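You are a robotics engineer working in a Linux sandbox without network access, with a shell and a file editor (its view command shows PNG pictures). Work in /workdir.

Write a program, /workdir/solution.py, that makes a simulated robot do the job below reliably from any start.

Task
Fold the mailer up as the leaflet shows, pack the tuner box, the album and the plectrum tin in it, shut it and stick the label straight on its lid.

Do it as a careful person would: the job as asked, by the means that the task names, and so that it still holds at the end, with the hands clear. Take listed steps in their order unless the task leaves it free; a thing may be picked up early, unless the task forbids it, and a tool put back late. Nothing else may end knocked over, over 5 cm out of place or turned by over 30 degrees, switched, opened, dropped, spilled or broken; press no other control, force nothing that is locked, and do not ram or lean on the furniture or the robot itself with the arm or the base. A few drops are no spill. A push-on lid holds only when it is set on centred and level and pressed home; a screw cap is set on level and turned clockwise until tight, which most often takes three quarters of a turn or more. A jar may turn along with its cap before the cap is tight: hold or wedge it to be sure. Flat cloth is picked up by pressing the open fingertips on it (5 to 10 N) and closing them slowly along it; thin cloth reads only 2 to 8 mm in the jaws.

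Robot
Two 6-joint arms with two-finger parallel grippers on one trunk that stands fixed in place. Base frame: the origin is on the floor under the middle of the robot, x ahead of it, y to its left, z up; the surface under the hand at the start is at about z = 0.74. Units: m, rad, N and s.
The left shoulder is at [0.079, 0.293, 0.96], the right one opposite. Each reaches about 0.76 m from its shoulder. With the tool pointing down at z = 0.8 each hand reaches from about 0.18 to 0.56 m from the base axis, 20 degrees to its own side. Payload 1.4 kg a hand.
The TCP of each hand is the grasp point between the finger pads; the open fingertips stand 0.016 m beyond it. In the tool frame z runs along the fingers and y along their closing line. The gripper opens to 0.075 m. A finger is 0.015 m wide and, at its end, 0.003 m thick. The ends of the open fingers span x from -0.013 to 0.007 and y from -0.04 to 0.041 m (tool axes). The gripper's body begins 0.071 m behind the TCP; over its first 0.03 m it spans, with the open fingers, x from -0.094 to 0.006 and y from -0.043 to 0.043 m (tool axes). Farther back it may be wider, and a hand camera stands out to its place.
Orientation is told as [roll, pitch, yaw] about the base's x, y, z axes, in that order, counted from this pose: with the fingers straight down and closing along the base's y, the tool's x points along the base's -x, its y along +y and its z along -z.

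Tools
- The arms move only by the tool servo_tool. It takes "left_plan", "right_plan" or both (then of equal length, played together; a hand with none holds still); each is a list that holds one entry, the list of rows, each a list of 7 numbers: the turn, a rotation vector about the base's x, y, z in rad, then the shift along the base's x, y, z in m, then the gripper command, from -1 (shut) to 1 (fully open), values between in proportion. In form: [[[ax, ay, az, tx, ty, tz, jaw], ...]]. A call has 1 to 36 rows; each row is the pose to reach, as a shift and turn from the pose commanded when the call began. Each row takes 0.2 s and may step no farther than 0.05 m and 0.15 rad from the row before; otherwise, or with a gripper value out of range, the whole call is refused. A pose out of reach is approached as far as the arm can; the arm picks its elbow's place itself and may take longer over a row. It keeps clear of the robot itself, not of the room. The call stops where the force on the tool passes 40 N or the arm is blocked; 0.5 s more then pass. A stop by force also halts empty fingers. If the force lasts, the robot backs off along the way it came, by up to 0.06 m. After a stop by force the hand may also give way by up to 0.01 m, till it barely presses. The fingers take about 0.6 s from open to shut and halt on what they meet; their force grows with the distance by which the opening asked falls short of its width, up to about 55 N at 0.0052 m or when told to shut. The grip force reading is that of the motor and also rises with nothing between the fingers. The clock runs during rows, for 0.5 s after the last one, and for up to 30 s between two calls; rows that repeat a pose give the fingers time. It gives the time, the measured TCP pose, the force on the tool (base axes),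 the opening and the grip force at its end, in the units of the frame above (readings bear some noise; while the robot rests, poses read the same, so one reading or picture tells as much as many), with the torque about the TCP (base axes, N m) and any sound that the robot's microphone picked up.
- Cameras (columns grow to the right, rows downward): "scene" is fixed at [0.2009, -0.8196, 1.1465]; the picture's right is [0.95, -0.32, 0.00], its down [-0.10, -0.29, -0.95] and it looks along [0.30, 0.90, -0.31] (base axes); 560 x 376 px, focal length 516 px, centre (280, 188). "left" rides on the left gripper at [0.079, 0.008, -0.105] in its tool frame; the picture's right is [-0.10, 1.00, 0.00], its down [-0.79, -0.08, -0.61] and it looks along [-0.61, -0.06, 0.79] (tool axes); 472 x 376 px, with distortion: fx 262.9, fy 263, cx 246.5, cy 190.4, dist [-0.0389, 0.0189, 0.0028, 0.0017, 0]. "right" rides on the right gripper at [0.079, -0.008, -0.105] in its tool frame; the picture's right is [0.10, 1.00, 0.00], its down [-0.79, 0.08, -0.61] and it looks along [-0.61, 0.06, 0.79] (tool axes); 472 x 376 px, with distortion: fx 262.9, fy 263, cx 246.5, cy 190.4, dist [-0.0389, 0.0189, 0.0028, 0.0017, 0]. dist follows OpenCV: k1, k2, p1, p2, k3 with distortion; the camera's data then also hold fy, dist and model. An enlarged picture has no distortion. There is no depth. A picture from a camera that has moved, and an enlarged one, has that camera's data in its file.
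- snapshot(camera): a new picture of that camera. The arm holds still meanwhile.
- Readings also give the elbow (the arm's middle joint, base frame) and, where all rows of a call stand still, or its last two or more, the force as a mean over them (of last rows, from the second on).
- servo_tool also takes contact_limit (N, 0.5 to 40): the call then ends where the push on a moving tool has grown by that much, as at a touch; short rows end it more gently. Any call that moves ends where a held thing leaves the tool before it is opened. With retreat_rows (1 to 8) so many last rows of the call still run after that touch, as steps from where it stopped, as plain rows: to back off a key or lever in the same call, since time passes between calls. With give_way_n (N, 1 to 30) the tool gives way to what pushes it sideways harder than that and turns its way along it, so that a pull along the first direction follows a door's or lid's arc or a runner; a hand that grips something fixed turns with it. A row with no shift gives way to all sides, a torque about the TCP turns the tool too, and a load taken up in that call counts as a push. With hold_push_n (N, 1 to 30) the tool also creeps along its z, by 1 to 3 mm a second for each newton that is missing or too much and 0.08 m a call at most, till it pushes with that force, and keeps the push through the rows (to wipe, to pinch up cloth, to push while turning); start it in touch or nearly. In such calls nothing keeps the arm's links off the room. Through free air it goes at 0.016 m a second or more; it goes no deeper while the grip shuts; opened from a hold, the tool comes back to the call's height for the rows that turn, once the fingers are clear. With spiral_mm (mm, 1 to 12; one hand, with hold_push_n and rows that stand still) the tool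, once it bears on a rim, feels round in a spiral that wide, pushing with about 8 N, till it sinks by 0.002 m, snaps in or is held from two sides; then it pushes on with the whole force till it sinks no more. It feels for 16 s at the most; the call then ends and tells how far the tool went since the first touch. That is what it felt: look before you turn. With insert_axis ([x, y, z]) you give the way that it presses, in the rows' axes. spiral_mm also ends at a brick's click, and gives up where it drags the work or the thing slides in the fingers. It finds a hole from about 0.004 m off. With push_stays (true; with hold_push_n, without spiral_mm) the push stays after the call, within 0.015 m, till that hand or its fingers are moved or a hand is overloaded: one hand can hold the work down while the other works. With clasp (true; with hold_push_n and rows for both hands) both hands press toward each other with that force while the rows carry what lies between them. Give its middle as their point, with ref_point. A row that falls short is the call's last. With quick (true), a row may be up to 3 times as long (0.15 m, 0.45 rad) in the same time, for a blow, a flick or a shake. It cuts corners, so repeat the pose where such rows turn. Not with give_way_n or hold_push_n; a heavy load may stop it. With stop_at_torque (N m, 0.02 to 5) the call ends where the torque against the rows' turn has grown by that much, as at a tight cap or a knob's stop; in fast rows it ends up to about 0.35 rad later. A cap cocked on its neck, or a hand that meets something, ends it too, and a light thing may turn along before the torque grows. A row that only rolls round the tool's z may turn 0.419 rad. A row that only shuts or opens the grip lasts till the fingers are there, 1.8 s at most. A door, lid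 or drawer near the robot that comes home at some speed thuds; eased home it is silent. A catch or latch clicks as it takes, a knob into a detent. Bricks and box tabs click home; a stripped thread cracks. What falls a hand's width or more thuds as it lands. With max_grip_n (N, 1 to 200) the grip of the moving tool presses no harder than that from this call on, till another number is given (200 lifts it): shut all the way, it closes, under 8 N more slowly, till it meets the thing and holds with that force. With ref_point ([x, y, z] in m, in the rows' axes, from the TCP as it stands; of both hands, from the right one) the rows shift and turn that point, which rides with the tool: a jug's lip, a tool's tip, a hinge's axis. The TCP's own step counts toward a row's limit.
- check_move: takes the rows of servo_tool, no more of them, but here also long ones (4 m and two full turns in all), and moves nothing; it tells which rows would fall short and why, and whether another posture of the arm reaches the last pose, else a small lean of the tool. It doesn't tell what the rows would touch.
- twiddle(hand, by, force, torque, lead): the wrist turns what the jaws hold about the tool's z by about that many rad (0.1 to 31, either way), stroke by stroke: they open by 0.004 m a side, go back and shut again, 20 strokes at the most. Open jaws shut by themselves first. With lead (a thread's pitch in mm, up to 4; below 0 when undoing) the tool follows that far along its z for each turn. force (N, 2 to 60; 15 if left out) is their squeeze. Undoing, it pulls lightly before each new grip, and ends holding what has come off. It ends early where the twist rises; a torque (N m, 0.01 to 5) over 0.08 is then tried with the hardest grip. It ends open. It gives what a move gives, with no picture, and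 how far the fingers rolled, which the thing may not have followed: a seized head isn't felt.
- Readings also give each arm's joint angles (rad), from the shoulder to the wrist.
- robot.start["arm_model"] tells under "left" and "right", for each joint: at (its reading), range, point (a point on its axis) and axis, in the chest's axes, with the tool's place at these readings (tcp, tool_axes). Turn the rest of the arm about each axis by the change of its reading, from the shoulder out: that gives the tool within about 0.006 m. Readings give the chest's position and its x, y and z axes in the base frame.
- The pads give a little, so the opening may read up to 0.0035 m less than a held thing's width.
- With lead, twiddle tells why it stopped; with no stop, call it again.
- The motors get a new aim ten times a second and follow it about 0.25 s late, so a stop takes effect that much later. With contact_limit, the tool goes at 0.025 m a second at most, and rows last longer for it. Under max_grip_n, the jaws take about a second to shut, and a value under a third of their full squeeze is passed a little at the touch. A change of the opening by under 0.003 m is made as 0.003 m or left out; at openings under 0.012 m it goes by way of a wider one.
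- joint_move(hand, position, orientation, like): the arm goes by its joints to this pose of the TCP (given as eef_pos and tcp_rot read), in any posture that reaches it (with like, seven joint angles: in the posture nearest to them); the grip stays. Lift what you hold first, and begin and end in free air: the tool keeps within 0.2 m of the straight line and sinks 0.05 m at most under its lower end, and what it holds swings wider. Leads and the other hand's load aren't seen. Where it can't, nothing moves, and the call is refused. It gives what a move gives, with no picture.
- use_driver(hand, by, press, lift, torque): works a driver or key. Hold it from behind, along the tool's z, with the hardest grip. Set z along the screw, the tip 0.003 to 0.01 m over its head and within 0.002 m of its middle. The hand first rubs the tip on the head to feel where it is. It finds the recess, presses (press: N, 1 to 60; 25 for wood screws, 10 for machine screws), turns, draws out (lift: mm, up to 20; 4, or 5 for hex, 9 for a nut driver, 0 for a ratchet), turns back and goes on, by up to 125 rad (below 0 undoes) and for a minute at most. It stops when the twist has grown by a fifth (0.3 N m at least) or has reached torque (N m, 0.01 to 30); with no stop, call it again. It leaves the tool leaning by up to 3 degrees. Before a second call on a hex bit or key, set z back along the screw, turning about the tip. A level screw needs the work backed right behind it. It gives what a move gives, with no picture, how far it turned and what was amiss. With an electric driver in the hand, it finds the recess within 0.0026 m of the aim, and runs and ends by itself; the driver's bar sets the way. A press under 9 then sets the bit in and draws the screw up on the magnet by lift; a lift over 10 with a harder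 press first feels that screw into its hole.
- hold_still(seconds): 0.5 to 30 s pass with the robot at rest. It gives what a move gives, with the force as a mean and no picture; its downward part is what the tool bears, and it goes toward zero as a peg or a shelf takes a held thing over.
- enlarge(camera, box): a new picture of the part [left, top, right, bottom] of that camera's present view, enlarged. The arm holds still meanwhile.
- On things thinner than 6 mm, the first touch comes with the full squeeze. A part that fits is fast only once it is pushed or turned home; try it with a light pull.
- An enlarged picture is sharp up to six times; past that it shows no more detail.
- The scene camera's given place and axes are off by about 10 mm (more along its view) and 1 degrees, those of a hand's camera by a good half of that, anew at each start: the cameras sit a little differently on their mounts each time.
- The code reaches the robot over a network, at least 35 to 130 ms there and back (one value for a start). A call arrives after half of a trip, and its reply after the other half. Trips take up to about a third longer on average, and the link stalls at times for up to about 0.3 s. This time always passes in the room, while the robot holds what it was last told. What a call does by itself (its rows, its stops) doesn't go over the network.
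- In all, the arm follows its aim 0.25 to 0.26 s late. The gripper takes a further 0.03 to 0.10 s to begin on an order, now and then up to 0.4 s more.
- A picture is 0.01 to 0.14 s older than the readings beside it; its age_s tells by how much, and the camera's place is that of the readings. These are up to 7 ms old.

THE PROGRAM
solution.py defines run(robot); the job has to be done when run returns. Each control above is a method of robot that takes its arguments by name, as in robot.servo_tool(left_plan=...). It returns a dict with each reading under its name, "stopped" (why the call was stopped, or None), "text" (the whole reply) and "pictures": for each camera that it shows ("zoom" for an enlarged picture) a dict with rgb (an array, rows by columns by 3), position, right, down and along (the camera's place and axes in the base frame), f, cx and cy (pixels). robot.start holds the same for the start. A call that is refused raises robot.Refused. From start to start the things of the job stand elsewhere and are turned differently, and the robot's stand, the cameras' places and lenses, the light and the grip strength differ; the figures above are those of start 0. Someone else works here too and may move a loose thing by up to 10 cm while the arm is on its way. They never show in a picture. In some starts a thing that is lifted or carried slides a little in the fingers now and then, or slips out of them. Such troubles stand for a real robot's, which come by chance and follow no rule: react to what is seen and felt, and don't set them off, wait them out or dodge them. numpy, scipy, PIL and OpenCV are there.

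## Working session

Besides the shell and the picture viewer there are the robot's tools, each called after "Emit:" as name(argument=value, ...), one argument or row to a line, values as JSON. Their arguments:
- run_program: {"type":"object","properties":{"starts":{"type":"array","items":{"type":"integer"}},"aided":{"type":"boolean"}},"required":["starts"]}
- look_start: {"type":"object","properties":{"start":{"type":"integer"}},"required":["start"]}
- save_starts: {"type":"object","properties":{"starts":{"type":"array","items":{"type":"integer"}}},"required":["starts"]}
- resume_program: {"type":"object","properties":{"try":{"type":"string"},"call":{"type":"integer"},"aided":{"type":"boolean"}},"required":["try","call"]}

Start 0 reads:
time_s: 0.0
left_eef_pos: [0.3582, 0.1638, 0.954]
left_tcp_rot: [-0.014, -0.003, -0.008]
left_ft_force: [0.0, 0.1, 0.1]
left_wrist_torque: [0.0, 0.02, 0.01]
left_width: 0.075
left_grip_force: 0.1
left_joint angles: [0.374, 0.367, 0.0, 1.492, 1.276, 1.559, 0.365]
left_elbow: [0.1671, 0.258, 1.2059]
right_eef_pos: [0.3151, -0.109, 0.955]
right_tcp_rot: [0.019, -0.011, 0.017]
right_ft_force: [0.2, 0.3, -0.3]
right_wrist_torque: [-0.01, -0.02, -0.04]
right_width: 0.075
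right_grip_force: 0.0
right_joint angles: [0.565, 0.302, 0.0, 1.574, 1.246, 1.56, 0.548]
right_elbow: [0.143, -0.2471, 1.2121]
chest position: [-0.0001, 0.0, 0.96]
chest axes: [[1.0, 0.0, 0.0], [0.0, 1.0, 0.0], [0.0, 0.0, 1.0]]
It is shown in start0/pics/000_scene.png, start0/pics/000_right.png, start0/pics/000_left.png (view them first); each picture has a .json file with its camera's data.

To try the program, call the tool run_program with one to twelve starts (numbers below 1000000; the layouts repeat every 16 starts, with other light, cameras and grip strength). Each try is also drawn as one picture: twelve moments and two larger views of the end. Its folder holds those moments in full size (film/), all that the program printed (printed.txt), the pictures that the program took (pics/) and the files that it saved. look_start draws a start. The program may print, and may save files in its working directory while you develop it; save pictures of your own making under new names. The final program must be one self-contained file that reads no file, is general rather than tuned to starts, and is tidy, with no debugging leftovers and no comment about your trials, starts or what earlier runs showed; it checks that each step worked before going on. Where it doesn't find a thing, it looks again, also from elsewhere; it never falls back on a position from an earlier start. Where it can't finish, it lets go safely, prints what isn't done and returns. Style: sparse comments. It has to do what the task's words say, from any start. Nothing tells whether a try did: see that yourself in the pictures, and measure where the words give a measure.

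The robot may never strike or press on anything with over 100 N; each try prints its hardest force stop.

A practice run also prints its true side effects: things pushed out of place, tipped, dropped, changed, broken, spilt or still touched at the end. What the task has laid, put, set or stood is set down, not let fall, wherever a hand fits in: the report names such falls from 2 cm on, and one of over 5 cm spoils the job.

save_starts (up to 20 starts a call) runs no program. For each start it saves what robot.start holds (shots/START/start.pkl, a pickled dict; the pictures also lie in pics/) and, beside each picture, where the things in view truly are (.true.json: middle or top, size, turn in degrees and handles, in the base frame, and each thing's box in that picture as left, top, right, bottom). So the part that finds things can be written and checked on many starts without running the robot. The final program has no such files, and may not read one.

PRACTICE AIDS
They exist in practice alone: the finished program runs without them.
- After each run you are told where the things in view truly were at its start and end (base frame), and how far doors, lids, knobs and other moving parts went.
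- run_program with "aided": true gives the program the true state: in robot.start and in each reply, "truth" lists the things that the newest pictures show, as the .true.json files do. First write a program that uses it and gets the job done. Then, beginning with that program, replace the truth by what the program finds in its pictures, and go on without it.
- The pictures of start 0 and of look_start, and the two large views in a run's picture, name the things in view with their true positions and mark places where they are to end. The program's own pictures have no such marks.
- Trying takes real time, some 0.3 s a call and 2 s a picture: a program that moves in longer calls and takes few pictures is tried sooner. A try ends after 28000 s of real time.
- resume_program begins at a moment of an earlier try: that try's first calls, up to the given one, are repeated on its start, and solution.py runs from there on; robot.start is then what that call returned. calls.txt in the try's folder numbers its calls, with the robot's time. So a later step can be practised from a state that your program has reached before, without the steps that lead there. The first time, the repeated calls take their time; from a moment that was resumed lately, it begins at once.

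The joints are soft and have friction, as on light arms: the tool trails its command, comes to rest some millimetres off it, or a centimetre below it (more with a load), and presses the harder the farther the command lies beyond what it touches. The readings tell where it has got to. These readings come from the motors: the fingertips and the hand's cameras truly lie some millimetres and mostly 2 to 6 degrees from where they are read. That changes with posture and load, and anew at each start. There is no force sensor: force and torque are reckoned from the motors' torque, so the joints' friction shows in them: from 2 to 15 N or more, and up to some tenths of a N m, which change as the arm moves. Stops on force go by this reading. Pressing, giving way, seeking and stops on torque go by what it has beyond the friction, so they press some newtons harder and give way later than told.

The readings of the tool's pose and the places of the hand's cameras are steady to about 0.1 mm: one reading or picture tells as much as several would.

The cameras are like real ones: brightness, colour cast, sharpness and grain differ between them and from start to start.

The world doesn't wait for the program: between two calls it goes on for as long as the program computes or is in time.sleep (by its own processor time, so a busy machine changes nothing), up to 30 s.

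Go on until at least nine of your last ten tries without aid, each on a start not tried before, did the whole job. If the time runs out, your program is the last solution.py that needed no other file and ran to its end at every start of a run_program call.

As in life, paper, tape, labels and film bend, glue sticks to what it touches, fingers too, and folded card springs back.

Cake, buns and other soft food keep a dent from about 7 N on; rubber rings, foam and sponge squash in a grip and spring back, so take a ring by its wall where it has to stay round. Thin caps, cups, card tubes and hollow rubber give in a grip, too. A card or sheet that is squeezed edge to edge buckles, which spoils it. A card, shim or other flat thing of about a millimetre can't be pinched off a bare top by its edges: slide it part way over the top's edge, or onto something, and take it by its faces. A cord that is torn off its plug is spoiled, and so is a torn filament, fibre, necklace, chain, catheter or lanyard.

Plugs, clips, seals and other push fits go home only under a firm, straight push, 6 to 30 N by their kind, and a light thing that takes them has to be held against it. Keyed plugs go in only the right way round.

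```bash
cd /workdir; ls -laR . | head -50; cat start0/pics/*.json; nproc; free -g; python3 -V
```

```text
.:
total 16
drwxr-xr-x  4 agent agent 4096 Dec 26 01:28 .
drwxr-xr-x 22 root  root  4096 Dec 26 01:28 ..
drwxr-xr-x  2 agent agent 4096 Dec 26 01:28 pics
drwxr-xr-x  3 agent agent 4096 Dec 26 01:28 start0

./pics:
total 8
drwxr-xr-x 2 agent agent 4096 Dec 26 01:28 .
drwxr-xr-x 4 agent agent 4096 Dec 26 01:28 ..

./start0:
total 12
drwxr-xr-x 3 agent agent 4096 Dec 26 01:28 .
drwxr-xr-x 4 agent agent 4096 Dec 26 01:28 ..
drwxr-xr-x 2 agent agent 4096 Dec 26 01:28 pics

./start0/pics:
total 864
drwxr-xr-x 2 agent agent   4096 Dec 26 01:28 .
drwxr-xr-x 3 agent agent   4096 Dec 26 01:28 ..
-rw-r--r-- 1 agent agent    276 Jan  1  1970 000_left.json
-rw-r--r-- 1 agent agent 247041 Jan  1  1970 000_left.png
-rw-r--r-- 1 agent agent    276 Jan  1  1970 000_right.json
-rw-r--r-- 1 agent agent 252364 Jan  1  1970 000_right.png
-rw-r--r-- 1 agent agent    198 Jan  1  1970 000_scene.json
-rw-r--r-- 1 agent agent 357907 Jan  1  1970 000_scene.png
{"position": [0.278, 0.1733, 1.0599], "right": [0.1058, 0.9943, -0.0145], "down": [0.784, -0.0745, 0.6162], "along": [0.6116, -0.0767, -0.7874], "f": 262.9, "cx": 246.5, "cy": 190.4, "fy": 263.0, "dist": [-0.0389, 0.0189, 0.0028, 0.0017, 0], "model": "radial", "age_s": 0.015}{"position": [0.234, -0.1204, 1.0589], "right": [-0.1148, 0.9933, 0.0178], "down": [0.7783, 0.0788, 0.6229], "along": [0.6172, 0.0854, -0.7821], "f": 262.9, "cx": 246.5, "cy": 190.4, "fy": 263.0, "dist": [-0.0389, 0.0189, 0.0028, 0.0017, 0], "model": "radial", "age_s": 0.037}{"position": [0.2009, -0.8196, 1.1465], "right": [0.9489, -0.3155, 0.0], "down": [-0.0969, -0.2913, -0.9517], "along": [0.3002, 0.9031, -0.307], "f": 516.5, "cx": 280.0, "cy": 188.0, "age_s": 0.023}2
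               total        used        free      shared  buff/cache   available
Mem:               3           0           3           0           0           3
Swap:              0           0           0
Python 3.13.15
```

View /workdir/start0/pics/000_scene.png

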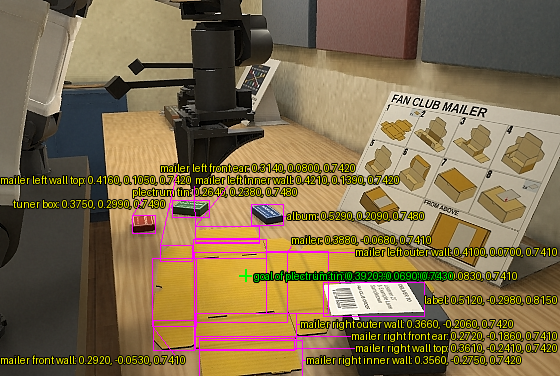

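View /workdir/start0/pics/000_left.png

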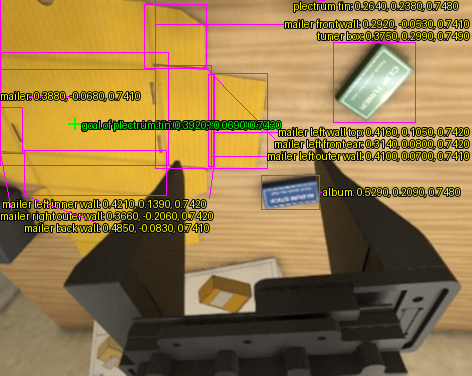

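View /workdir/start0/pics/000_right.png

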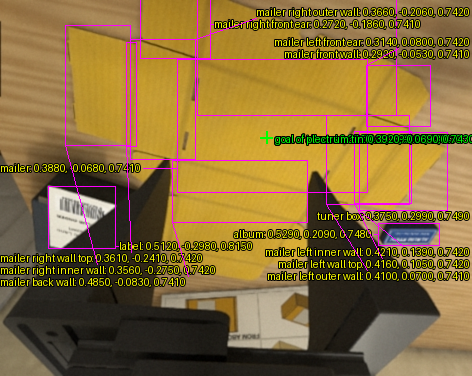

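Emit:
save_starts(
  starts=[0,1,2,3,4,5,6,7,8,9,10,11,12,13,14,15],
)

```text
shots/0: start.pkl, pics/000_scene.true.json, pics/000_right.true.json, pics/000_left.true.json
shots/1: start.pkl, pics/000_scene.true.json, pics/000_right.true.json, pics/000_left.true.json
shots/2: start.pkl, pics/000_scene.true.json, pics/000_right.true.json, pics/000_left.true.json
shots/3: start.pkl, pics/000_scene.true.json, pics/000_right.true.json, pics/000_left.true.json
shots/4: start.pkl, pics/000_scene.true.json, pics/000_right.true.json, pics/000_left.true.json
shots/5: start.pkl, pics/000_scene.true.json, pics/000_right.true.json, pics/000_left.true.json
shots/6: start.pkl, pics/000_scene.true.json, pics/000_right.true.json, pics/000_left.true.json
shots/7: start.pkl, pics/000_scene.true.json, pics/000_right.true.json, pics/000_left.true.json
shots/8: start.pkl, pics/000_scene.true.json, pics/000_right.true.json, pics/000_left.true.json
shots/9: start.pkl, pics/000_scene.true.json, pics/000_right.true.json, pics/000_left.true.json
shots/10: start.pkl, pics/000_scene.true.json, pics/000_right.true.json, pics/000_left.true.json
shots/11: start.pkl, pics/000_scene.true.json, pics/000_right.true.json, pics/000_left.true.json
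shots/12: start.pkl, pics/000_scene.true.json, pics/000_right.true.json, pics/000_left.true.json
shots/13: start.pkl, pics/000_scene.true.json, pics/000_right.true.json, pics/000_left.true.json
shots/14: start.pkl, pics/000_scene.true.json, pics/000_right.true.json, pics/000_left.true.json
shots/15: start.pkl, pics/000_scene.true.json, pics/000_right.true.json, pics/000_left.true.json
```

```bash
cd /workdir; cat > solution.py <<'E'
def run(robot):
    print({k:v for k,v in robot.start.items() if k!='pictures'})
    r=robot.enlarge(camera="scene", box=[340,80,560,270])
    print({k:v for k,v in r.items() if k!='pictures'})
    robot.enlarge(camera="scene", box=[370,90,470,170])
    robot.enlarge(camera="scene", box=[450,100,560,190])
    robot.enlarge(camera="scene", box=[350,135,450,215])
    robot.enlarge(camera="scene", box=[440,145,550,225])
    robot.enlarge(camera="scene", box=[390,190,520,280])
    robot.enlarge(camera="scene", box=[300,250,480,376])
    robot.enlarge(camera="scene", box=[120,180,360,376])
E
python3 -c "import cv2,scipy,numpy;print(cv2.__version__,scipy.__version__,numpy.__version__)"; pip list 2>/dev/null
```

```text
4.12.0 1.16.1 2.3.5
```

Emit:
run_program(
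  starts=[0],
  aided=true,
)

```text
start 0: the program ran to its end; ended at 1 s after 8 calls; force stops 0; side effects: none; picture: runs/002_start0/film.png
truly, at the start (base frame, m): mailer middle [0.388, -0.068, 0.741], turned -99.0 degrees; tuner box middle [0.375, 0.299, 0.749], turned -35.0 degrees; mailer inside top [0.392, -0.069, 0.743], turned -99.0 degrees; album middle [0.529, 0.209, 0.748], turned -82.0 degrees; plectrum tin middle [0.264, 0.238, 0.748], turned -91.0 degrees; label middle [0.512, -0.298, 0.815], turned -105.0 degrees; mailer front wall middle [0.292, -0.053, 0.741], turned to 0.0 degrees (shut 90.0, open 0.0); mailer left inner wall middle [0.421, 0.139, 0.742], turned to 0.0 degrees (shut 90.0, open 0.0); mailer left wall top middle [0.416, 0.105, 0.742], turned to 0.0 degrees (shut 90.0, open 0.0); mailer right front ear middle [0.272, -0.186, 0.741], turned to 0.0 degrees (shut 90.0, open 0.0); mailer left front ear middle [0.314, 0.08, 0.742], turned to 0.0 degrees (shut 90.0, open 0.0); mailer left outer wall middle [0.41, 0.07, 0.741], turned to 0.0 degrees (shut 90.0, open 0.0); mailer right outer wall middle [0.366, -0.206, 0.742], turned to 0.0 degrees (shut 90.0, open 0.0); mailer right wall top middle [0.361, -0.241, 0.742], turned to 0.0 degrees (shut 90.0, open 0.0); mailer right inner wall middle [0.356, -0.275, 0.742], turned to 0.0 degrees (shut 90.0, open 0.0); mailer back wall middle [0.485, -0.083, 0.741], turned to 0.0 degrees (shut 90.0, open 0.0)
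truly, at the end (base frame, m): mailer middle [0.388, -0.068, 0.741], turned -99.0 degrees; tuner box middle [0.375, 0.299, 0.749], turned -35.0 degrees; mailer inside top [0.392, -0.069, 0.743], turned -99.0 degrees; album middle [0.529, 0.209, 0.748], turned -82.0 degrees; plectrum tin middle [0.264, 0.238, 0.748], turned -91.0 degrees; label middle [0.512, -0.298, 0.815], turned -105.0 degrees; mailer front wall middle [0.292, -0.053, 0.741], turned to 0.0 degrees (shut 90.0, open 0.0); mailer left inner wall middle [0.421, 0.139, 0.742], turned to 0.0 degrees (shut 90.0, open 0.0); mailer left wall top middle [0.416, 0.105, 0.742], turned to 0.0 degrees (shut 90.0, open 0.0); mailer right front ear middle [0.272, -0.186, 0.741], turned to 0.0 degrees (shut 90.0, open 0.0); mailer left front ear middle [0.314, 0.08, 0.742], turned to 0.0 degrees (shut 90.0, open 0.0); mailer left outer wall middle [0.41, 0.07, 0.741], turned to 0.0 degrees (shut 90.0, open 0.0); mailer right outer wall middle [0.366, -0.206, 0.742], turned to 0.0 degrees (shut 90.0, open 0.0); mailer right wall top middle [0.361, -0.241, 0.742], turned to 0.0 degrees (shut 90.0, open 0.0); mailer right inner wall middle [0.356, -0.275, 0.742], turned to 0.0 degrees (shut 90.0, open 0.0); mailer back wall middle [0.485, -0.083, 0.741], turned to 0.0 degrees (shut 90.0, open 0.0)
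truly, parts that move: mailer front wall turns from 90 (shut) to 0 (open) degrees: 0 at the start, 0 to 0 on the way, 0 at the end; mailer left inner wall turns from 90 (shut) to 0 (open) degrees: 0 at the start, 0 to 0 on the way, 0 at the end; mailer left wall top turns from 90 (shut) to 0 (open) degrees: 0 at the start, 0 to 0 on the way, 0 at the end; mailer right front ear turns from 90 (shut) to 0 (open) degrees: 0 at the start, 0 to 0 on the way, 0 at the end; mailer left front ear turns from 90 (shut) to 0 (open) degrees: 0 at the start, 0 to 0 on the way, 0 at the end; mailer left outer wall turns from 90 (shut) to 0 (open) degrees: 0 at the start, 0 to 0 on the way, 0 at the end; mailer right outer wall turns from 90 (shut) to 0 (open) degrees: 0 at the start, 0 to 0 on the way, 0 at the end; mailer right wall top turns from 90 (shut) to 0 (open) degrees: 0 at the start, 0 to 0 on the way, 0 at the end
': 'mailer inside', 'top': [0.392, -0.069, 0.743], 'size': [0.172, 0.106], 'yaw': -99.0}, {'name': 'album', 'centre': [0.529, 0.209, 0.748], 'size': [0.085, 0.04, 0.016], 'yaw': -82.0, 'tilt': 0, 'foot_top_z': [0.74, 0.756]}, {'name': 'plectrum tin', 'centre': [0.264, 0.238, 0.748], 'size': [0.06, 0.045, 0.016], 'yaw': -91.0, 'tilt': 0, 'foot_top_z': [0.74, 0.756]}, {'name': 'label', 'centre': [0.512, -0.298, 0.815], 'size': [0.076, 0.114, 0.0], 'yaw': -105.0, 'tilt': 0, 'foot_top_z': [0.814, 0.816]}, {'name': 'mailer front wall', 'centre': [0.292, -0.053, 0.741], 'moves': 'turns', 'axis': [0.16, 0.99, 0.0], 'pivot': [0.323, -0.058, 0.741], 'now': 0.0, 'shut_open': [90.0, 0.0]}, {'name': 'mailer left inner wall', 'centre': [0.421, 0.139, 0.742], 'handles': [[0.424, 0.162, 0.742]], 'moves': 'turns', 'axis': [0.99, -0.16, 0.0], 'pivot': [0.416, 0.108, 0.742], 'now':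 0.0, 'shut_open': [90.0, 0.0]}, {'name': 'mailer left wall top', 'centre': [0.416, 0.105, 0.742], 'moves': 'turns', 'axis': [0.99, -0.16, 0.0], 'pivot': [0.415, 0.101, 0.742], 'now': 0.0, 'shut_open': [90.0, 0.0]}, {'name': 'mailer right front ear', 'centre': [0.272, -0.186, 0.741], 'handles': [[0.272, -0.211, 0.741]], 'moves': 'turns', 'axis': [-0.99, 0.16, 0.0], 'pivot': [0.274, -0.156, 0.741], 'now': 0.0, 'shut_open': [90.0, 0.0]}, {'name': 'mailer left front ear', 'centre': [0.314, 0.08, 0.742], 'handles': [[0.322, 0.104, 0.742]], 'moves': 'turns', 'axis': [0.99, -0.16, 0.0], 'pivot': [0.307, 0.051, 0.741], 'now': 0.0, 'shut_open': [90.0, 0.0]}, {'name': 'mailer left outer wall', 'centre': [0.41, 0.07, 0.741], 'moves': 'turns', 'axis': [0.99, -0.16, 0.0], 'pivot': [0.405, 0.039, 0.741], 'now': 0.0, 'shut_open': [90.0, 0.0]}, {'name': 'mailer right outer wall', 'centre': [0.366, -0.206, 0.742], 'moves': 'turns', 'axis': [-0.99, 0.16, 0.0], 'pivot': [0.371, -0.175, 0.741], 'now': 0.0, 'shut_open': [90.0, 0.0]}, {'name': 'mailer right wall top', 'centre': [0.361, -0.241, 0.742], 'moves': 'turns', 'axis': [-0.99, 0.16, 0.0], 'pivot': [0.362, -0.237, 0.742], 'now': 0.0, 'shut_open': [90.0, 0.0]}, {'name': 'mailer right inner wall', 'centre': [0.356, -0.275, 0.742], 'handles': [[0.352, -0.297, 0.742]], 'moves': 'turns', 'axis': [-0.99, 0.16, 0.0], 'pivot': [0.361, -0.244, 0.742], 'now': 0.0, 'shut_open': [90.0, 0.0]}, {'name': 'mailer back wall', 'centre': [0.485, -0.083, 0.741], 'moves': 'turns', 'axis': [-0.16, -0.99, 0.0], 'pivot': [0.454, -0.078, 0.741], 'now': 0.0, 'shut_open': [90.0, 0.0]}]}
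```

```bash
cd /workdir; ls -R runs/002_start0; cat runs/002_start0/calls.txt; head -c 6000 runs/002_start0/printed.txt; echo; cat shots/0/pics/000_scene.true.json
```

```text
runs/002_start0:
calls.txt
film
film.png
pics
printed.txt
solution.py

runs/002_start0/film:
00_0s.png
01_0s.png
02_0s.png
03_0s.png
04_0s.png
05_0s.png
06_1s.png
07_1s.png
08_1s.png
09_1s.png
10_1s.png
11_1s.png

runs/002_start0/pics:
000_left.json
000_left.png
000_right.json
000_right.png
000_scene.json
000_scene.png
001_zoom.json
001_zoom.png
002_zoom.json
002_zoom.png
003_zoom.json
003_zoom.png
004_zoom.json
004_zoom.png
005_zoom.json
005_zoom.png
006_zoom.json
006_zoom.png
007_zoom.json
007_zoom.png
008_zoom.json
008_zoom.png
1 0.1 s enlarge
2 0.2 s enlarge
3 0.3 s enlarge
4 0.3 s enlarge
5 0.4 s enlarge
6 0.5 s enlarge
7 0.6 s enlarge
8 0.7 s enlarge
{'stopped': None, 'text': 'time_s: 0.0\nleft_eef_pos: [0.3582, 0.1638, 0.954]\nleft_tcp_rot: [-0.014, -0.003, -0.008]\nleft_ft_force: [0.0, 0.1, 0.1]\nleft_wrist_torque: [0.0, 0.02, 0.01]\nleft_width: 0.075\nleft_grip_force: 0.1\nleft_joint angles: [0.374, 0.367, 0.0, 1.492, 1.276, 1.559, 0.365]\nleft_elbow: [0.1671, 0.258, 1.2059]\nright_eef_pos: [0.3151, -0.109, 0.955]\nright_tcp_rot: [0.019, -0.011, 0.017]\nright_ft_force: [0.2, 0.3, -0.3]\nright_wrist_torque: [-0.01, -0.02, -0.04]\nright_width: 0.075\nright_grip_force: 0.0\nright_joint angles: [0.565, 0.302, 0.0, 1.574, 1.246, 1.56, 0.548]\nright_elbow: [0.143, -0.2471, 1.2121]\nchest position: [-0.0001, 0.0, 0.96]\nchest axes: [[1.0, 0.0, 0.0], [0.0, 1.0, 0.0], [0.0, 0.0, 1.0]]', 'time_s': 0.0, 'left_eef_pos': [0.3582, 0.1638, 0.954], 'left_tcp_rot': [-0.014, -0.003, -0.008], 'left_ft_force': [0.0, 0.1, 0.1], 'left_wrist_torque': [0.0, 0.02, 0.01], 'left_width': 0.075, 'left_grip_force': 0.1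, 'left_joint angles': [0.374, 0.367, 0.0, 1.492, 1.276, 1.559, 0.365], 'left_elbow': [0.1671, 0.258, 1.2059], 'right_eef_pos': [0.3151, -0.109, 0.955], 'right_tcp_rot': [0.019, -0.011, 0.017], 'right_ft_force': [0.2, 0.3, -0.3], 'right_wrist_torque': [-0.01, -0.02, -0.04], 'right_width': 0.075, 'right_grip_force': 0.0, 'right_joint angles': [0.565, 0.302, 0.0, 1.574, 1.246, 1.56, 0.548], 'right_elbow': [0.143, -0.2471, 1.2121], 'chest position': [-0.0001, 0.0, 0.96], 'chest axes': [[1.0, 0.0, 0.0], [0.0, 1.0, 0.0], [0.0, 0.0, 1.0]], 'truth': [{'name': 'mailer', 'centre': [0.388, -0.068, 0.741], 'size': [0.216, 0.133, 0.003], 'yaw': -99.0, 'tilt': 0, 'foot_top_z': [0.74, 0.743]}, {'name': 'tuner box', 'centre': [0.375, 0.299, 0.749], 'size': [0.07, 0.048, 0.018], 'yaw': -35.0, 'tilt': 0, 'foot_top_z': [0.74, 0.758]}, {'name': 'mailer inside', 'top': [0.392, -0.069, 0.743], 'size': [0.172, 0.106], 'yaw': -99.0}, {'name': 'album', 'centre': [0.529, 0.209, 0.748], 'size': [0.085, 0.04, 0.016], 'yaw': -82.0, 'tilt': 0, 'foot_top_z': [0.74, 0.756]}, {'name': 'plectrum tin', 'centre': [0.264, 0.238, 0.748], 'size': [0.06, 0.045, 0.016], 'yaw': -91.0, 'tilt': 0, 'foot_top_z': [0.74, 0.756]}, {'name': 'label', 'centre': [0.512, -0.298, 0.815], 'size': [0.076, 0.114, 0.0], 'yaw': -105.0, 'tilt': 0, 'foot_top_z': [0.814, 0.816]}, {'name': 'mailer front wall', 'centre': [0.292, -0.053, 0.741], 'moves': 'turns', 'axis': [0.16, 0.99, 0.0], 'pivot': [0.323, -0.058, 0.741], 'now': 0.0, 'shut_open': [90.0, 0.0]}, {'name': 'mailer left inner wall', 'centre': [0.421, 0.139, 0.742], 'handles': [[0.424, 0.162, 0.742]], 'moves': 'turns', 'axis': [0.99, -0.16, 0.0], 'pivot': [0.416, 0.108, 0.742], 'now': 0.0, 'shut_open': [90.0, 0.0]}, {'name': 'mailer left wall top', 'centre': [0.416, 0.105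, 0.742], 'moves': 'turns', 'axis': [0.99, -0.16, 0.0], 'pivot': [0.415, 0.101, 0.742], 'now': 0.0, 'shut_open': [90.0, 0.0]}, {'name': 'mailer right front ear', 'centre': [0.272, -0.186, 0.741], 'handles': [[0.272, -0.211, 0.741]], 'moves': 'turns', 'axis': [-0.99, 0.16, 0.0], 'pivot': [0.274, -0.156, 0.741], 'now': 0.0, 'shut_open': [90.0, 0.0]}, {'name': 'mailer left front ear', 'centre': [0.314, 0.08, 0.742], 'handles': [[0.322, 0.104, 0.742]], 'moves': 'turns', 'axis': [0.99, -0.16, 0.0], 'pivot': [0.307, 0.051, 0.741], 'now': 0.0, 'shut_open': [90.0, 0.0]}, {'name': 'mailer left outer wall', 'centre': [0.41, 0.07, 0.741], 'moves': 'turns', 'axis': [0.99, -0.16, 0.0], 'pivot': [0.405, 0.039, 0.741], 'now': 0.0, 'shut_open': [90.0, 0.0]}, {'name': 'mailer right outer wall', 'centre': [0.366, -0.206, 0.742], 'moves': 'turns', 'axis': [-0.99, 0.16, 0.0], 'pivot': [0.371, -0.175, 0.741], 'now': 0.0, 'shut_open': [90.0, 0.0]}, {'name': 'mailer right wall top', 'centre': [0.361, -0.241, 0.742], 'moves': 'turns', 'axis': [-0.99, 0.16, 0.0], 'pivot': [0.362, -0.237, 0.742], 'now': 0.0, 'shut_open': [90.0, 0.0]}, {'name': 'mailer right inner wall', 'centre': [0.356, -0.275, 0.742], 'handles': [[0.352, -0.297, 0.742]], 'moves': 'turns', 'axis': [-0.99, 0.16, 0.0], 'pivot': [0.361, -0.244, 0.742], 'now': 0.0, 'shut_open': [90.0, 0.0]}, {'name': 'mailer back wall', 'centre': [0.485, -0.083, 0.741], 'moves': 'turns', 'axis': [-0.16, -0.99, 0.0], 'pivot': [0.454, -0.078, 0.741], 'now': 0.0, 'shut_open': [90.0, 0.0]}], 'arm_model': {'left': {'at': [0.3742, 0.36634, 0.0, 1.49191, 1.27514, 1.55858, 0.36547], 'range': [[-2.58309, 3.01942], [-1.53589, 2.05949], [0.0, 0.0], [0.03491, 3.05433], [-1.53589, 1.53589], [0.03491, 3.10669], [-2.05949, 2.05949]], 'point': [[0.06, 0.3, -0.0409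], [0.0786, 0.2927, 0.0], [0.0786, 0.2927, 0.0], [0.1666, 0.2581, 0.2465], [0.4012, 0.166, 0.2346], [0.4385, 0.1514, 0.1609], [0.4019, 0.1653, 0.1253]], 'axis': [[0.0, 0.0, -1.0], [0.3655, 0.9308, 0.0], [0.0, 0.0, 0.0], [0.3655, 0.9308, 0.0], [0.3655, 0.9308, 0.0], [0.9308, -0.3654, 0.0083], [-0.0032, 0.0144, 0.9999]], 'slides': [False, False, False, False, False, False, False], 'tcp': [0.3583, 0.1638, -0.0059], 'tool_axes': [[-1.0, 0.0087, -0.0033], [0.0087, 0.9999, -0.0144], [0.0032, -0.0144, -0.9999]]}, 'right': {'at': [0.56514, 0.30247, 0.0, 1.57376, 1.24564, 1.55998, 0.54838], 'range': [[-2.58309, 3.01942], [-1.53589, 2.05949], [0.0, 0.0], [0.03491, 3.05433], [-1.53589, 1.53589], [0.03491, 3.10669], [-2.05949, 2.05949]], 'point': [[0.06, -0.3, -0.0409], [0.0769, -0.2893, 0.0], [0.0769, -0.2893, 0.0], [0.1433, -0.2472, 0.252], [0.3558, -0.1124, 0.2356], [0.3904, -0.0904, 0.1624], [0.3575, -0.1109, 0.1263]], 'axis': [[0.0, 0.0, 1.0], [-0.5356, 0.8445, 0.0], [0.0, 0.0, 0.0], [-0.5356, 0.8445, 0.0], [-0.5356, 0.8445, 0.0], [-0.8443, -0.5355, -0.0197], [0.0108, 0.0198, -0.9997]], 'slides': [False, False, False, False, False, False, False], 'tcp': [0.3149, -0.109, -0.0052], 'tool_axes': [[-0.9998, -0.0167, -0.0112], [-0.0169, 0.9997, 0.0196], [0.0108, 0.0198, -0.9997]]}}}
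{'stopped': None, 'text': '1.98 times; it has an f, cx and cy of its own', '1.98 times; it has an f, cx and cy of its own': '', 'truth': [{'name': '
{"time_s": 0.0, "things": [{"name": "mailer", "centre": [0.388, -0.068, 0.741], "size": [0.216, 0.133, 0.003], "yaw": -99.0, "tilt": 0, "foot_top_z": [0.74, 0.743], "box": [194, 252, 287, 322]}, {"name": "tuner box", "centre": [0.375, 0.299, 0.749], "size": [0.07, 0.048, 0.018], "yaw": -35.0, "tilt": 0, "foot_top_z": [0.74, 0.758], "box": [172, 200, 209, 217]}, {"name": "mailer inside", "top": [0.392, -0.069, 0.743], "size": [0.172, 0.106], "yaw": -99.0}, {"name": "album", "centre": [0.529, 0.209, 0.748], "size": [0.085, 0.04, 0.016], "yaw": -82.0, "tilt": 0, "foot_top_z": [0.74, 0.756], "box": [251, 204, 283, 225]}, {"name": "plectrum tin", "centre": [0.264, 0.238, 0.748], "size": [0.06, 0.045, 0.016], "yaw": -91.0, "tilt": 0, "foot_top_z": [0.74, 0.756], "box": [132, 215, 155, 233]}, {"name": "label", "centre": [0.512, -0.298, 0.815], "size": [0.076, 0.114, 0.0], "yaw": -105.0, "tilt": 0, "foot_top_z": [0.814, 0.816], "box": [323, 282, 424, 316]}, {"name": "mailer front wall", "centre": [0.292, -0.053, 0.741], "moves": "turns", "axis": [0.16, 0.99, 0.0], "pivot": [0.323, -0.058, 0.741], "now": 0.0, "shut_open": [90.0, 0.0], "box": [152, 258, 196, 326]}, {"name": "mailer left inner wall", "centre": [0.421, 0.139, 0.742], "handles": [[0.424, 0.162, 0.742]], "moves": "turns", "axis": [0.99, -0.16, 0.0], "pivot": [0.416, 0.108, 0.742], "now": 0.0, "shut_open": [90.0, 0.0], "box": [195, 226, 259, 242]}, {"name": "mailer left wall top", "centre": [0.416, 0.105, 0.742], "moves": "turns", "axis": [0.99, -0.16, 0.0], "pivot": [0.415, 0.101, 0.742], "now": 0.0, "shut_open": [90.0, 0.0], "box": [195, 238, 259, 243]}, {"name": "mailer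 right front ear", "centre": [0.272, -0.186, 0.741], "handles": [[0.272, -0.211, 0.741]], "moves": "turns", "axis": [-0.99, 0.16, 0.0], "pivot": [0.274, -0.156, 0.741], "now": 0.0, "shut_open": [90.0, 0.0], "box": [153, 320, 194, 350]}, {"name": "mailer left front ear", "centre": [0.314, 0.08, 0.742], "handles": [[0.322, 0.104, 0.742]], "moves": "turns", "axis": [0.99, -0.16, 0.0], "pivot": [0.307, 0.051, 0.741], "now": 0.0, "shut_open": [90.0, 0.0], "box": [160, 245, 192, 261]}, {"name": "mailer left outer wall", "centre": [0.41, 0.07, 0.741], "moves": "turns", "axis": [0.99, -0.16, 0.0], "pivot": [0.405, 0.039, 0.741], "now": 0.0, "shut_open": [90.0, 0.0], "box": [193, 239, 266, 258]}, {"name": "mailer right outer wall", "centre": [0.366, -0.206, 0.742], "moves": "turns", "axis": [-0.99, 0.16, 0.0], "pivot": [0.371, -0.175, 0.741], "now": 0.0, "shut_open": [90.0, 0.0], "box": [195, 313, 296, 349]}, {"name": "mailer right wall top", "centre": [0.361, -0.241, 0.742], "moves": "turns", "axis": [-0.99, 0.16, 0.0], "pivot": [0.362, -0.237, 0.742], "now": 0.0, "shut_open": [90.0, 0.0], "box": [199, 338, 294, 350]}, {"name": "mailer right inner wall", "centre": [0.356, -0.275, 0.742], "handles": [[0.352, -0.297, 0.742]], "moves": "turns", "axis": [-0.99, 0.16, 0.0], "pivot": [0.361, -0.244, 0.742], "now": 0.0, "shut_open": [90.0, 0.0], "box": [199, 340, 302, 376]}, {"name": "mailer back wall", "centre": [0.485, -0.083, 0.741], "moves": "turns", "axis": [-0.16, -0.99, 0.0], "pivot": [0.454, -0.078, 0.741], "now": 0.0, "shut_open": [90.0, 0.0], "box": [266, 251, 328, 313]}]}
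```

View /workdir/runs/002_start0/pics/001_zoom.png

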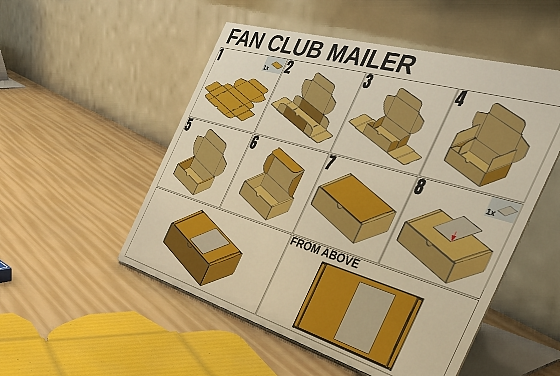

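View /workdir/runs/002_start0/pics/002_zoom.png

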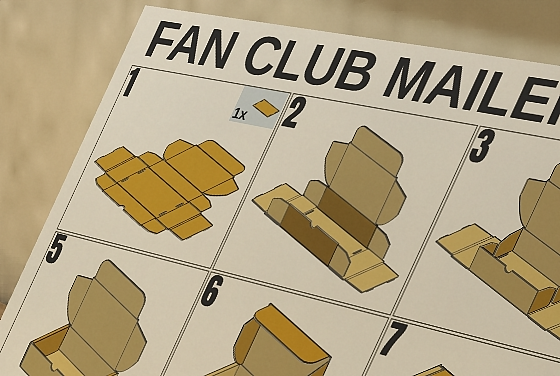

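View /workdir/runs/002_start0/pics/003_zoom.png

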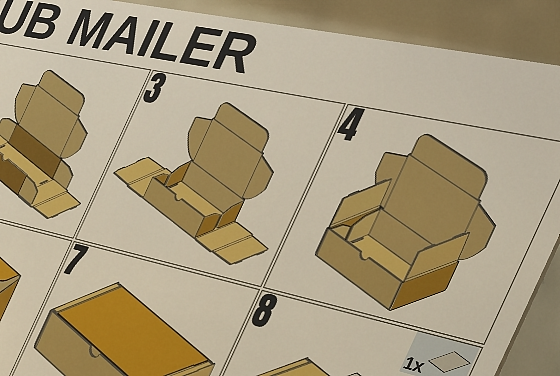

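View /workdir/runs/002_start0/pics/004_zoom.png

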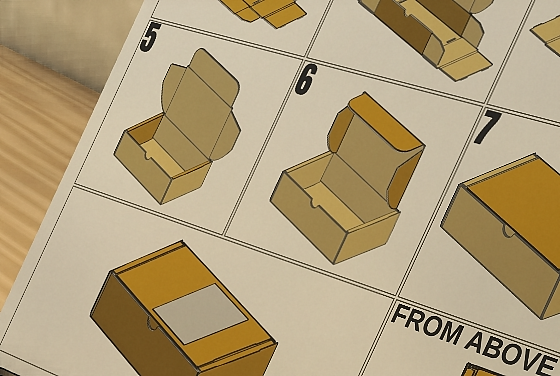

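View /workdir/runs/002_start0/pics/005_zoom.png

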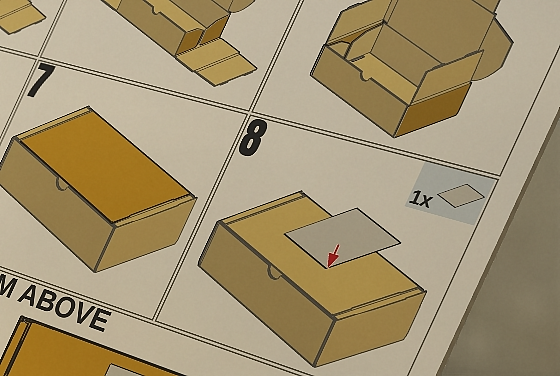

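View /workdir/runs/002_start0/pics/006_zoom.png

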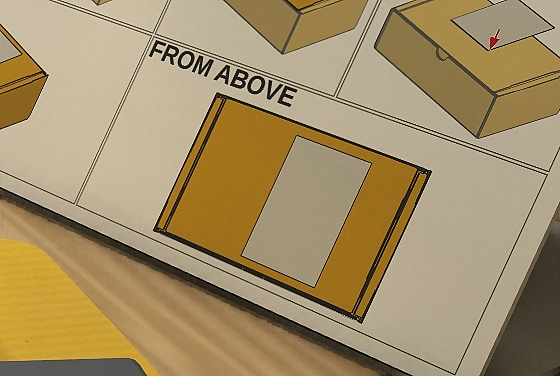

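View /workdir/runs/002_start0/pics/007_zoom.png

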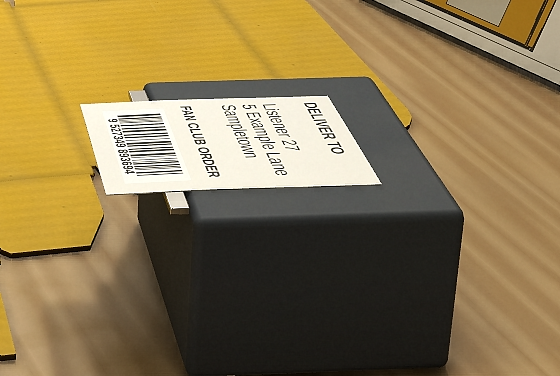

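View /workdir/runs/002_start0/pics/008_zoom.png

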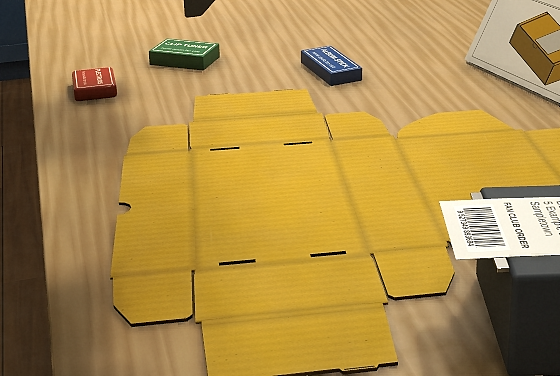

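View /workdir/runs/002_start0/film.png

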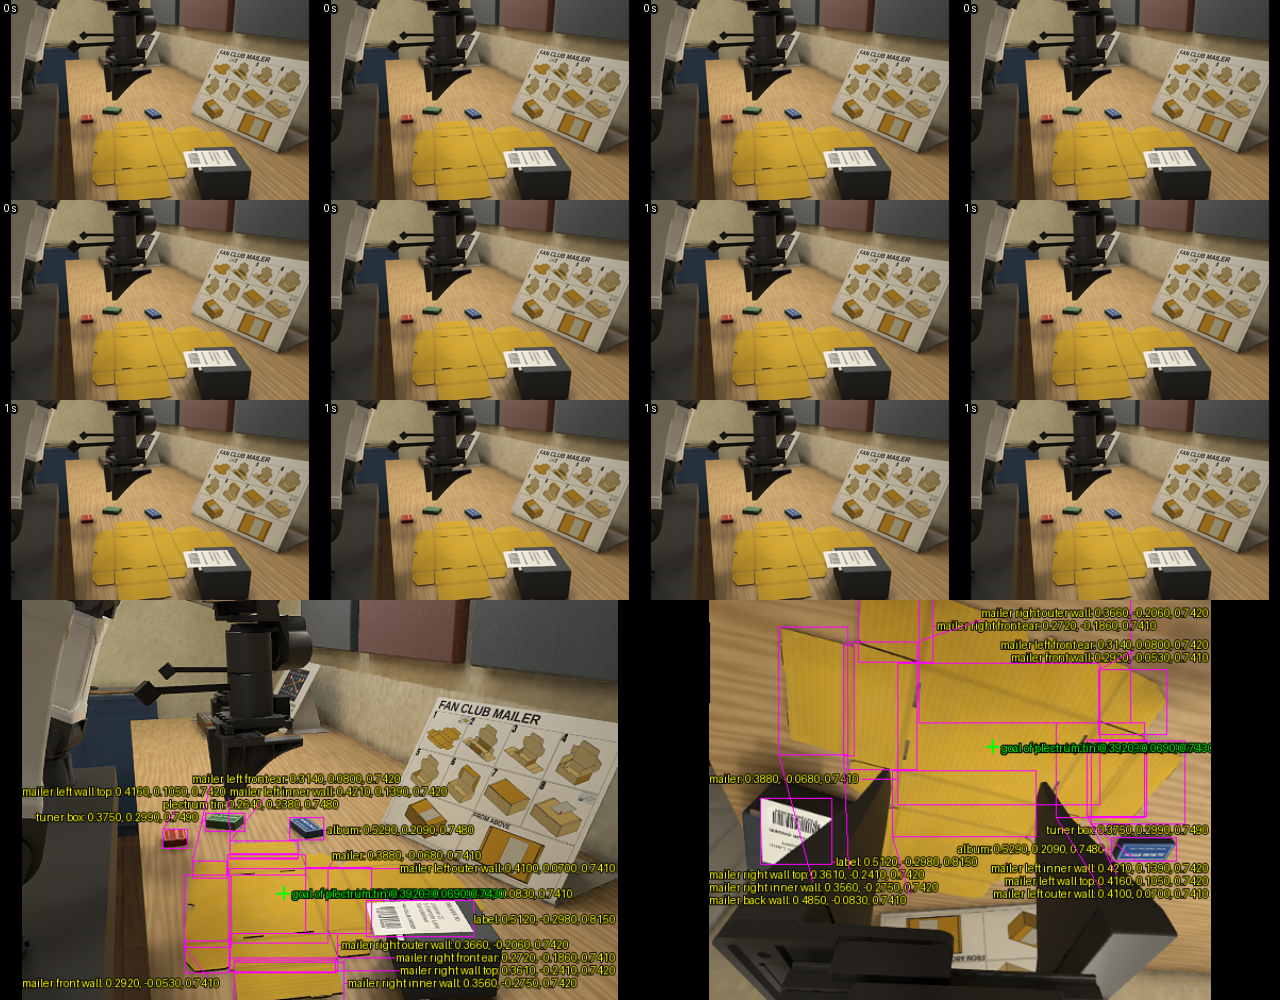

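```bash
cd /workdir; cat > /tmp/m.py <<'E'
import pickle,json,numpy as np,cv2
ims=[]
for s in range(16):
    d=pickle.load(open(f'shots/{s}/start.pkl','rb'))
    im=d['pictures']['scene']['rgb'].copy()
    cv2.putText(im,str(s),(5,25),0,1,(255,255,255),2)
    ims.append(im)
    T={}
    for c in ['scene','left','right']:
        for t in json.load(open(f'shots/{s}/pics/000_{c}.true.json'))['things']: T[t['name']]=t
    print(s,d['pictures']['scene']['position'],round(d['pictures']['scene']['f']),d['left_eef_pos'],d['right_eef_pos'])
    for n,t in T.items():
        if 'size' in t: print('    ',n,t.get('centre',t.get('top')),t['size'],t['yaw'])
    print('    ',[n for n in T if 'size' not in T[n]].__len__())
for k in range(2):
    m=np.vstack([np.hstack(ims[k*8+i*2:k*8+i*2+2]) for i in range(4)])
    cv2.imwrite(f'pics/all{k}.png',m[:,:,::-1])
E
python3 /tmp/m.py
```

```text
0 [ 0.2009 -0.8196  1.1465] 516 [0.3582, 0.1638, 0.954] [0.3151, -0.109, 0.955]
     mailer [0.388, -0.068, 0.741] [0.216, 0.133, 0.003] -99.0
     tuner box [0.375, 0.299, 0.749] [0.07, 0.048, 0.018] -35.0
     mailer inside [0.392, -0.069, 0.743] [0.172, 0.106] -99.0
     album [0.529, 0.209, 0.748] [0.085, 0.04, 0.016] -82.0
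     plectrum tin [0.264, 0.238, 0.748] [0.06, 0.045, 0.016] -91.0
     label [0.512, -0.298, 0.815] [0.076, 0.114, 0.0] -105.0
     10
1 [0.0662 0.7552 1.0426] 516 [0.3553, 0.1688, 0.9543] [0.3431, -0.1952, 0.9537]
     mailer [0.339, -0.125, 0.741] [0.216, 0.133, 0.003] -73.0
     tuner box [0.286, 0.179, 0.749] [0.07, 0.048, 0.018] -4.0
     mailer inside [0.343, -0.124, 0.743] [0.172, 0.106] -73.0
     album [0.552, 0.269, 0.748] [0.085, 0.04, 0.016] 117.0
     plectrum tin [0.441, 0.218, 0.748] [0.06, 0.045, 0.016] -142.0
     label [0.551, -0.38, 0.815] [0.076, 0.114, 0.0] -62.0
     10
2 [-0.3951  1.3747  1.4333] 516 [0.3439, 0.3031, 0.9537] [0.2927, -0.4074, 0.9523]
     mailer [0.378, 0.014, 0.741] [0.216, 0.133, 0.003] -82.0
     tuner box [0.567, 0.339, 0.749] [0.07, 0.048, 0.018] -69.0
     mailer inside [0.382, 0.014, 0.743] [0.172, 0.106] -82.0
     album [0.435, 0.329, 0.748] [0.085, 0.04, 0.016] 64.0
     plectrum tin [0.343, 0.34, 0.748] [0.06, 0.045, 0.016] -11.0
     label [0.543, -0.262, 0.815] [0.076, 0.114, 0.0] -94.0
     label feeder [0.569, -0.264, 0.777] [0.12, 0.118, 0.075] -94.0
     9
3 [0.0089 0.8058 1.1465] 516 [0.3179, 0.2376, 0.9774] [0.27, -0.0568, 0.9541]
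     mailer [0.364, -0.008, 0.741] [0.216, 0.133, 0.003] -90.0
     tuner box [0.432, 0.293, 0.749] [0.07, 0.048, 0.018] 22.0
     mailer inside [0.368, -0.008, 0.743] [0.172, 0.106] -90.0
     album [0.573, 0.24, 0.748] [0.085, 0.04, 0.016] 86.0
     plectrum tin [0.256, 0.31, 0.748] [0.06, 0.045, 0.016] -111.0
     label [0.484, -0.266, 0.815] [0.076, 0.114, 0.0] -97.0
     10
4 [ 0.1471 -0.743   1.1298] 448 [0.224, 0.5026, 1.0033] [0.2644, -0.0774, 0.9923]
     mailer [0.417, 0.002, 0.741] [0.216, 0.133, 0.003] -85.0
     tuner box [0.536, 0.285, 0.749] [0.07, 0.048, 0.018] -3.0
     mailer inside [0.421, 0.002, 0.743] [0.172, 0.106] -85.0
     album [0.648, 0.322, 0.748] [0.085, 0.04, 0.016] 68.0
     plectrum tin [0.404, 0.314, 0.748] [0.06, 0.045, 0.016] 26.0
     label [0.591, -0.22, 0.815] [0.076, 0.114, 0.0] -90.0
     10
5 [0.1493 0.7294 1.2077] 480 [0.2597, 0.0914, 0.9963] [0.304, -0.1349, 1.004]
     mailer [0.324, -0.086, 0.741] [0.216, 0.133, 0.003] -91.0
     tuner box [0.447, 0.259, 0.749] [0.07, 0.048, 0.018] -147.0
     mailer inside [0.328, -0.086, 0.743] [0.172, 0.106] -91.0
     album [0.515, 0.158, 0.748] [0.085, 0.04, 0.016] -170.0
     plectrum tin [0.26, 0.208, 0.748] [0.06, 0.045, 0.016] -129.0
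     label [0.468, -0.363, 0.815] [0.076, 0.114, 0.0] -78.0
     10
6 [0.2344 1.1635 1.1408] 516 [0.2688, 0.0646, 0.9985] [0.2995, -0.1462, 1.0107]
     mailer [0.333, -0.123, 0.741] [0.216, 0.133, 0.003] -93.0
     tuner box [0.37, 0.202, 0.749] [0.07, 0.048, 0.018] 116.0
     mailer inside [0.337, -0.123, 0.743] [0.172, 0.106] -93.0
     album [0.613, 0.132, 0.748] [0.085, 0.04, 0.016] 165.0
     plectrum tin [0.275, 0.188, 0.748] [0.06, 0.045, 0.016] -89.0
     label [0.505, -0.37, 0.815] [0.076, 0.114, 0.0] -95.0
     10
7 [ 0.1909 -0.9707  1.1715] 516 [0.3215, 0.107, 0.953] [0.3663, -0.2195, 0.9541]
     mailer [0.357, -0.152, 0.741] [0.216, 0.133, 0.003] -107.0
     tuner box [0.413, 0.193, 0.749] [0.07, 0.048, 0.018] -82.0
     mailer inside [0.361, -0.154, 0.743] [0.172, 0.106] -107.0
     album [0.608, 0.075, 0.748] [0.085, 0.04, 0.016] 138.0
     plectrum tin [0.297, 0.194, 0.748] [0.06, 0.045, 0.016] 51.0
     label [0.445, -0.439, 0.815] [0.076, 0.114, 0.0] -88.0
     10
8 [0.0878 0.8858 1.0543] 494 [0.3501, 0.1882, 0.9538] [0.2605, -0.0751, 1.0172]
     mailer [0.334, -0.023, 0.741] [0.216, 0.133, 0.003] -75.0
     tuner box [0.42, 0.273, 0.749] [0.07, 0.048, 0.018] -60.0
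     mailer inside [0.337, -0.022, 0.743] [0.172, 0.106] -75.0
     album [0.568, 0.243, 0.748] [0.085, 0.04, 0.016] 164.0
     plectrum tin [0.284, 0.309, 0.748] [0.06, 0.045, 0.016] 4.0
     label [0.532, -0.329, 0.815] [0.076, 0.114, 0.0] -93.0
     10
9 [ 0.4466 -0.8179  1.0727] 516 [0.3291, 0.227, 0.9867] [0.2682, -0.0557, 0.955]
     mailer [0.433, 0.034, 0.741] [0.216, 0.133, 0.003] -107.0
     tuner box [0.352, 0.353, 0.749] [0.07, 0.048, 0.018] 142.0
     mailer inside [0.437, 0.033, 0.743] [0.172, 0.106] -107.0
     album [0.554, 0.33, 0.748] [0.085, 0.04, 0.016] -171.0
     plectrum tin [0.625, 0.25, 0.748] [0.06, 0.045, 0.016] 67.0
     label [0.531, -0.246, 0.815] [0.076, 0.114, 0.0] -84.0
     10
10 [0.2011 1.0005 1.0703] 488 [0.2823, 0.2796, 0.9523] [0.272, 0.0009, 0.955]
     mailer [0.334, 0.061, 0.741] [0.216, 0.133, 0.003] -98.0
     tuner box [0.457, 0.365, 0.749] [0.07, 0.048, 0.018] 88.0
     mailer inside [0.338, 0.061, 0.743] [0.172, 0.106] -98.0
     album [0.571, 0.39, 0.748] [0.085, 0.04, 0.016] -20.0
     plectrum tin [0.321, 0.416, 0.748] [0.06, 0.045, 0.016] 74.0
     label [0.499, -0.239, 0.815] [0.076, 0.114, 0.0] -82.0
     10
11 [ 0.2821 -1.138   1.2657] 516 [0.3224, 0.2287, 0.9828] [0.317, -0.0969, 0.9537]
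     mailer [0.451, 0.023, 0.741] [0.216, 0.133, 0.003] -124.0
     tuner box [0.515, 0.325, 0.749] [0.07, 0.048, 0.018] -86.0
     mailer inside [0.454, 0.021, 0.743] [0.172, 0.106] -124.0
     album [0.69, 0.208, 0.748] [0.085, 0.04, 0.016] -127.0
     plectrum tin [0.363, 0.254, 0.748] [0.06, 0.045, 0.016] 112.0
     label [0.523, -0.302, 0.815] [0.076, 0.114, 0.0] -99.0
     10
12 [ 0.0397 -1.2395  1.2301] 516 [0.2964, 0.1539, 0.9889] [0.308, -0.1228, 0.954]
     mailer [0.352, -0.069, 0.741] [0.216, 0.133, 0.003] -92.0
     tuner box [0.377, 0.244, 0.749] [0.07, 0.048, 0.018] 17.0
     mailer inside [0.356, -0.069, 0.743] [0.172, 0.106] -92.0
     album [0.518, 0.217, 0.748] [0.085, 0.04, 0.016] -145.0
     plectrum tin [0.254, 0.236, 0.748] [0.06, 0.045, 0.016] 54.0
     label [0.497, -0.344, 0.815] [0.076, 0.114, 0.0] -101.0
     10
13 [-0.0399 -1.1889  1.4198] 516 [0.324, 0.0937, 0.9547] [0.2987, -0.1471, 1.0169]
     mailer [0.337, -0.132, 0.741] [0.216, 0.133, 0.003] -63.0
     tuner box [0.33, 0.212, 0.749] [0.07, 0.048, 0.018] -102.0
     mailer inside [0.341, -0.13, 0.743] [0.172, 0.106] -63.0
     album [0.486, 0.19, 0.748] [0.085, 0.04, 0.016] 24.0
     plectrum tin [0.23, 0.155, 0.748] [0.06, 0.045, 0.016] 2.0
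     label [0.48, -0.434, 0.815] [0.076, 0.114, 0.0] -84.0
     10
14 [0.4737 0.8659 1.22  ] 441 [0.3416, 0.2468, 0.9534] [0.2904, -0.4091, 0.9495]
     mailer [0.417, 0.032, 0.741] [0.216, 0.133, 0.003] -97.0
     tuner box [0.447, 0.367, 0.749] [0.07, 0.048, 0.018] 156.0
     mailer inside [0.421, 0.031, 0.743] [0.172, 0.106] -97.0
     album [0.632, 0.252, 0.748] [0.085, 0.04, 0.016] 25.0
     plectrum tin [0.334, 0.291, 0.748] [0.06, 0.045, 0.016] -149.0
     label [0.595, -0.215, 0.815] [0.076, 0.114, 0.0] -100.0
     10
15 [0.3167 0.784  1.084 ] 478 [0.2692, 0.0594, 1.0042] [0.3575, -0.1679, 0.9546]
     mailer [0.325, -0.094, 0.741] [0.216, 0.133, 0.003] -110.0
     tuner box [0.369, 0.216, 0.749] [0.07, 0.048, 0.018] -56.0
     mailer inside [0.329, -0.096, 0.743] [0.172, 0.106] -110.0
     album [0.554, 0.086, 0.748] [0.085, 0.04, 0.016] -31.0
     plectrum tin [0.247, 0.179, 0.748] [0.06, 0.045, 0.016] -79.0
     label [0.528, -0.445, 0.815] [0.076, 0.114, 0.0] -85.0
     10
```

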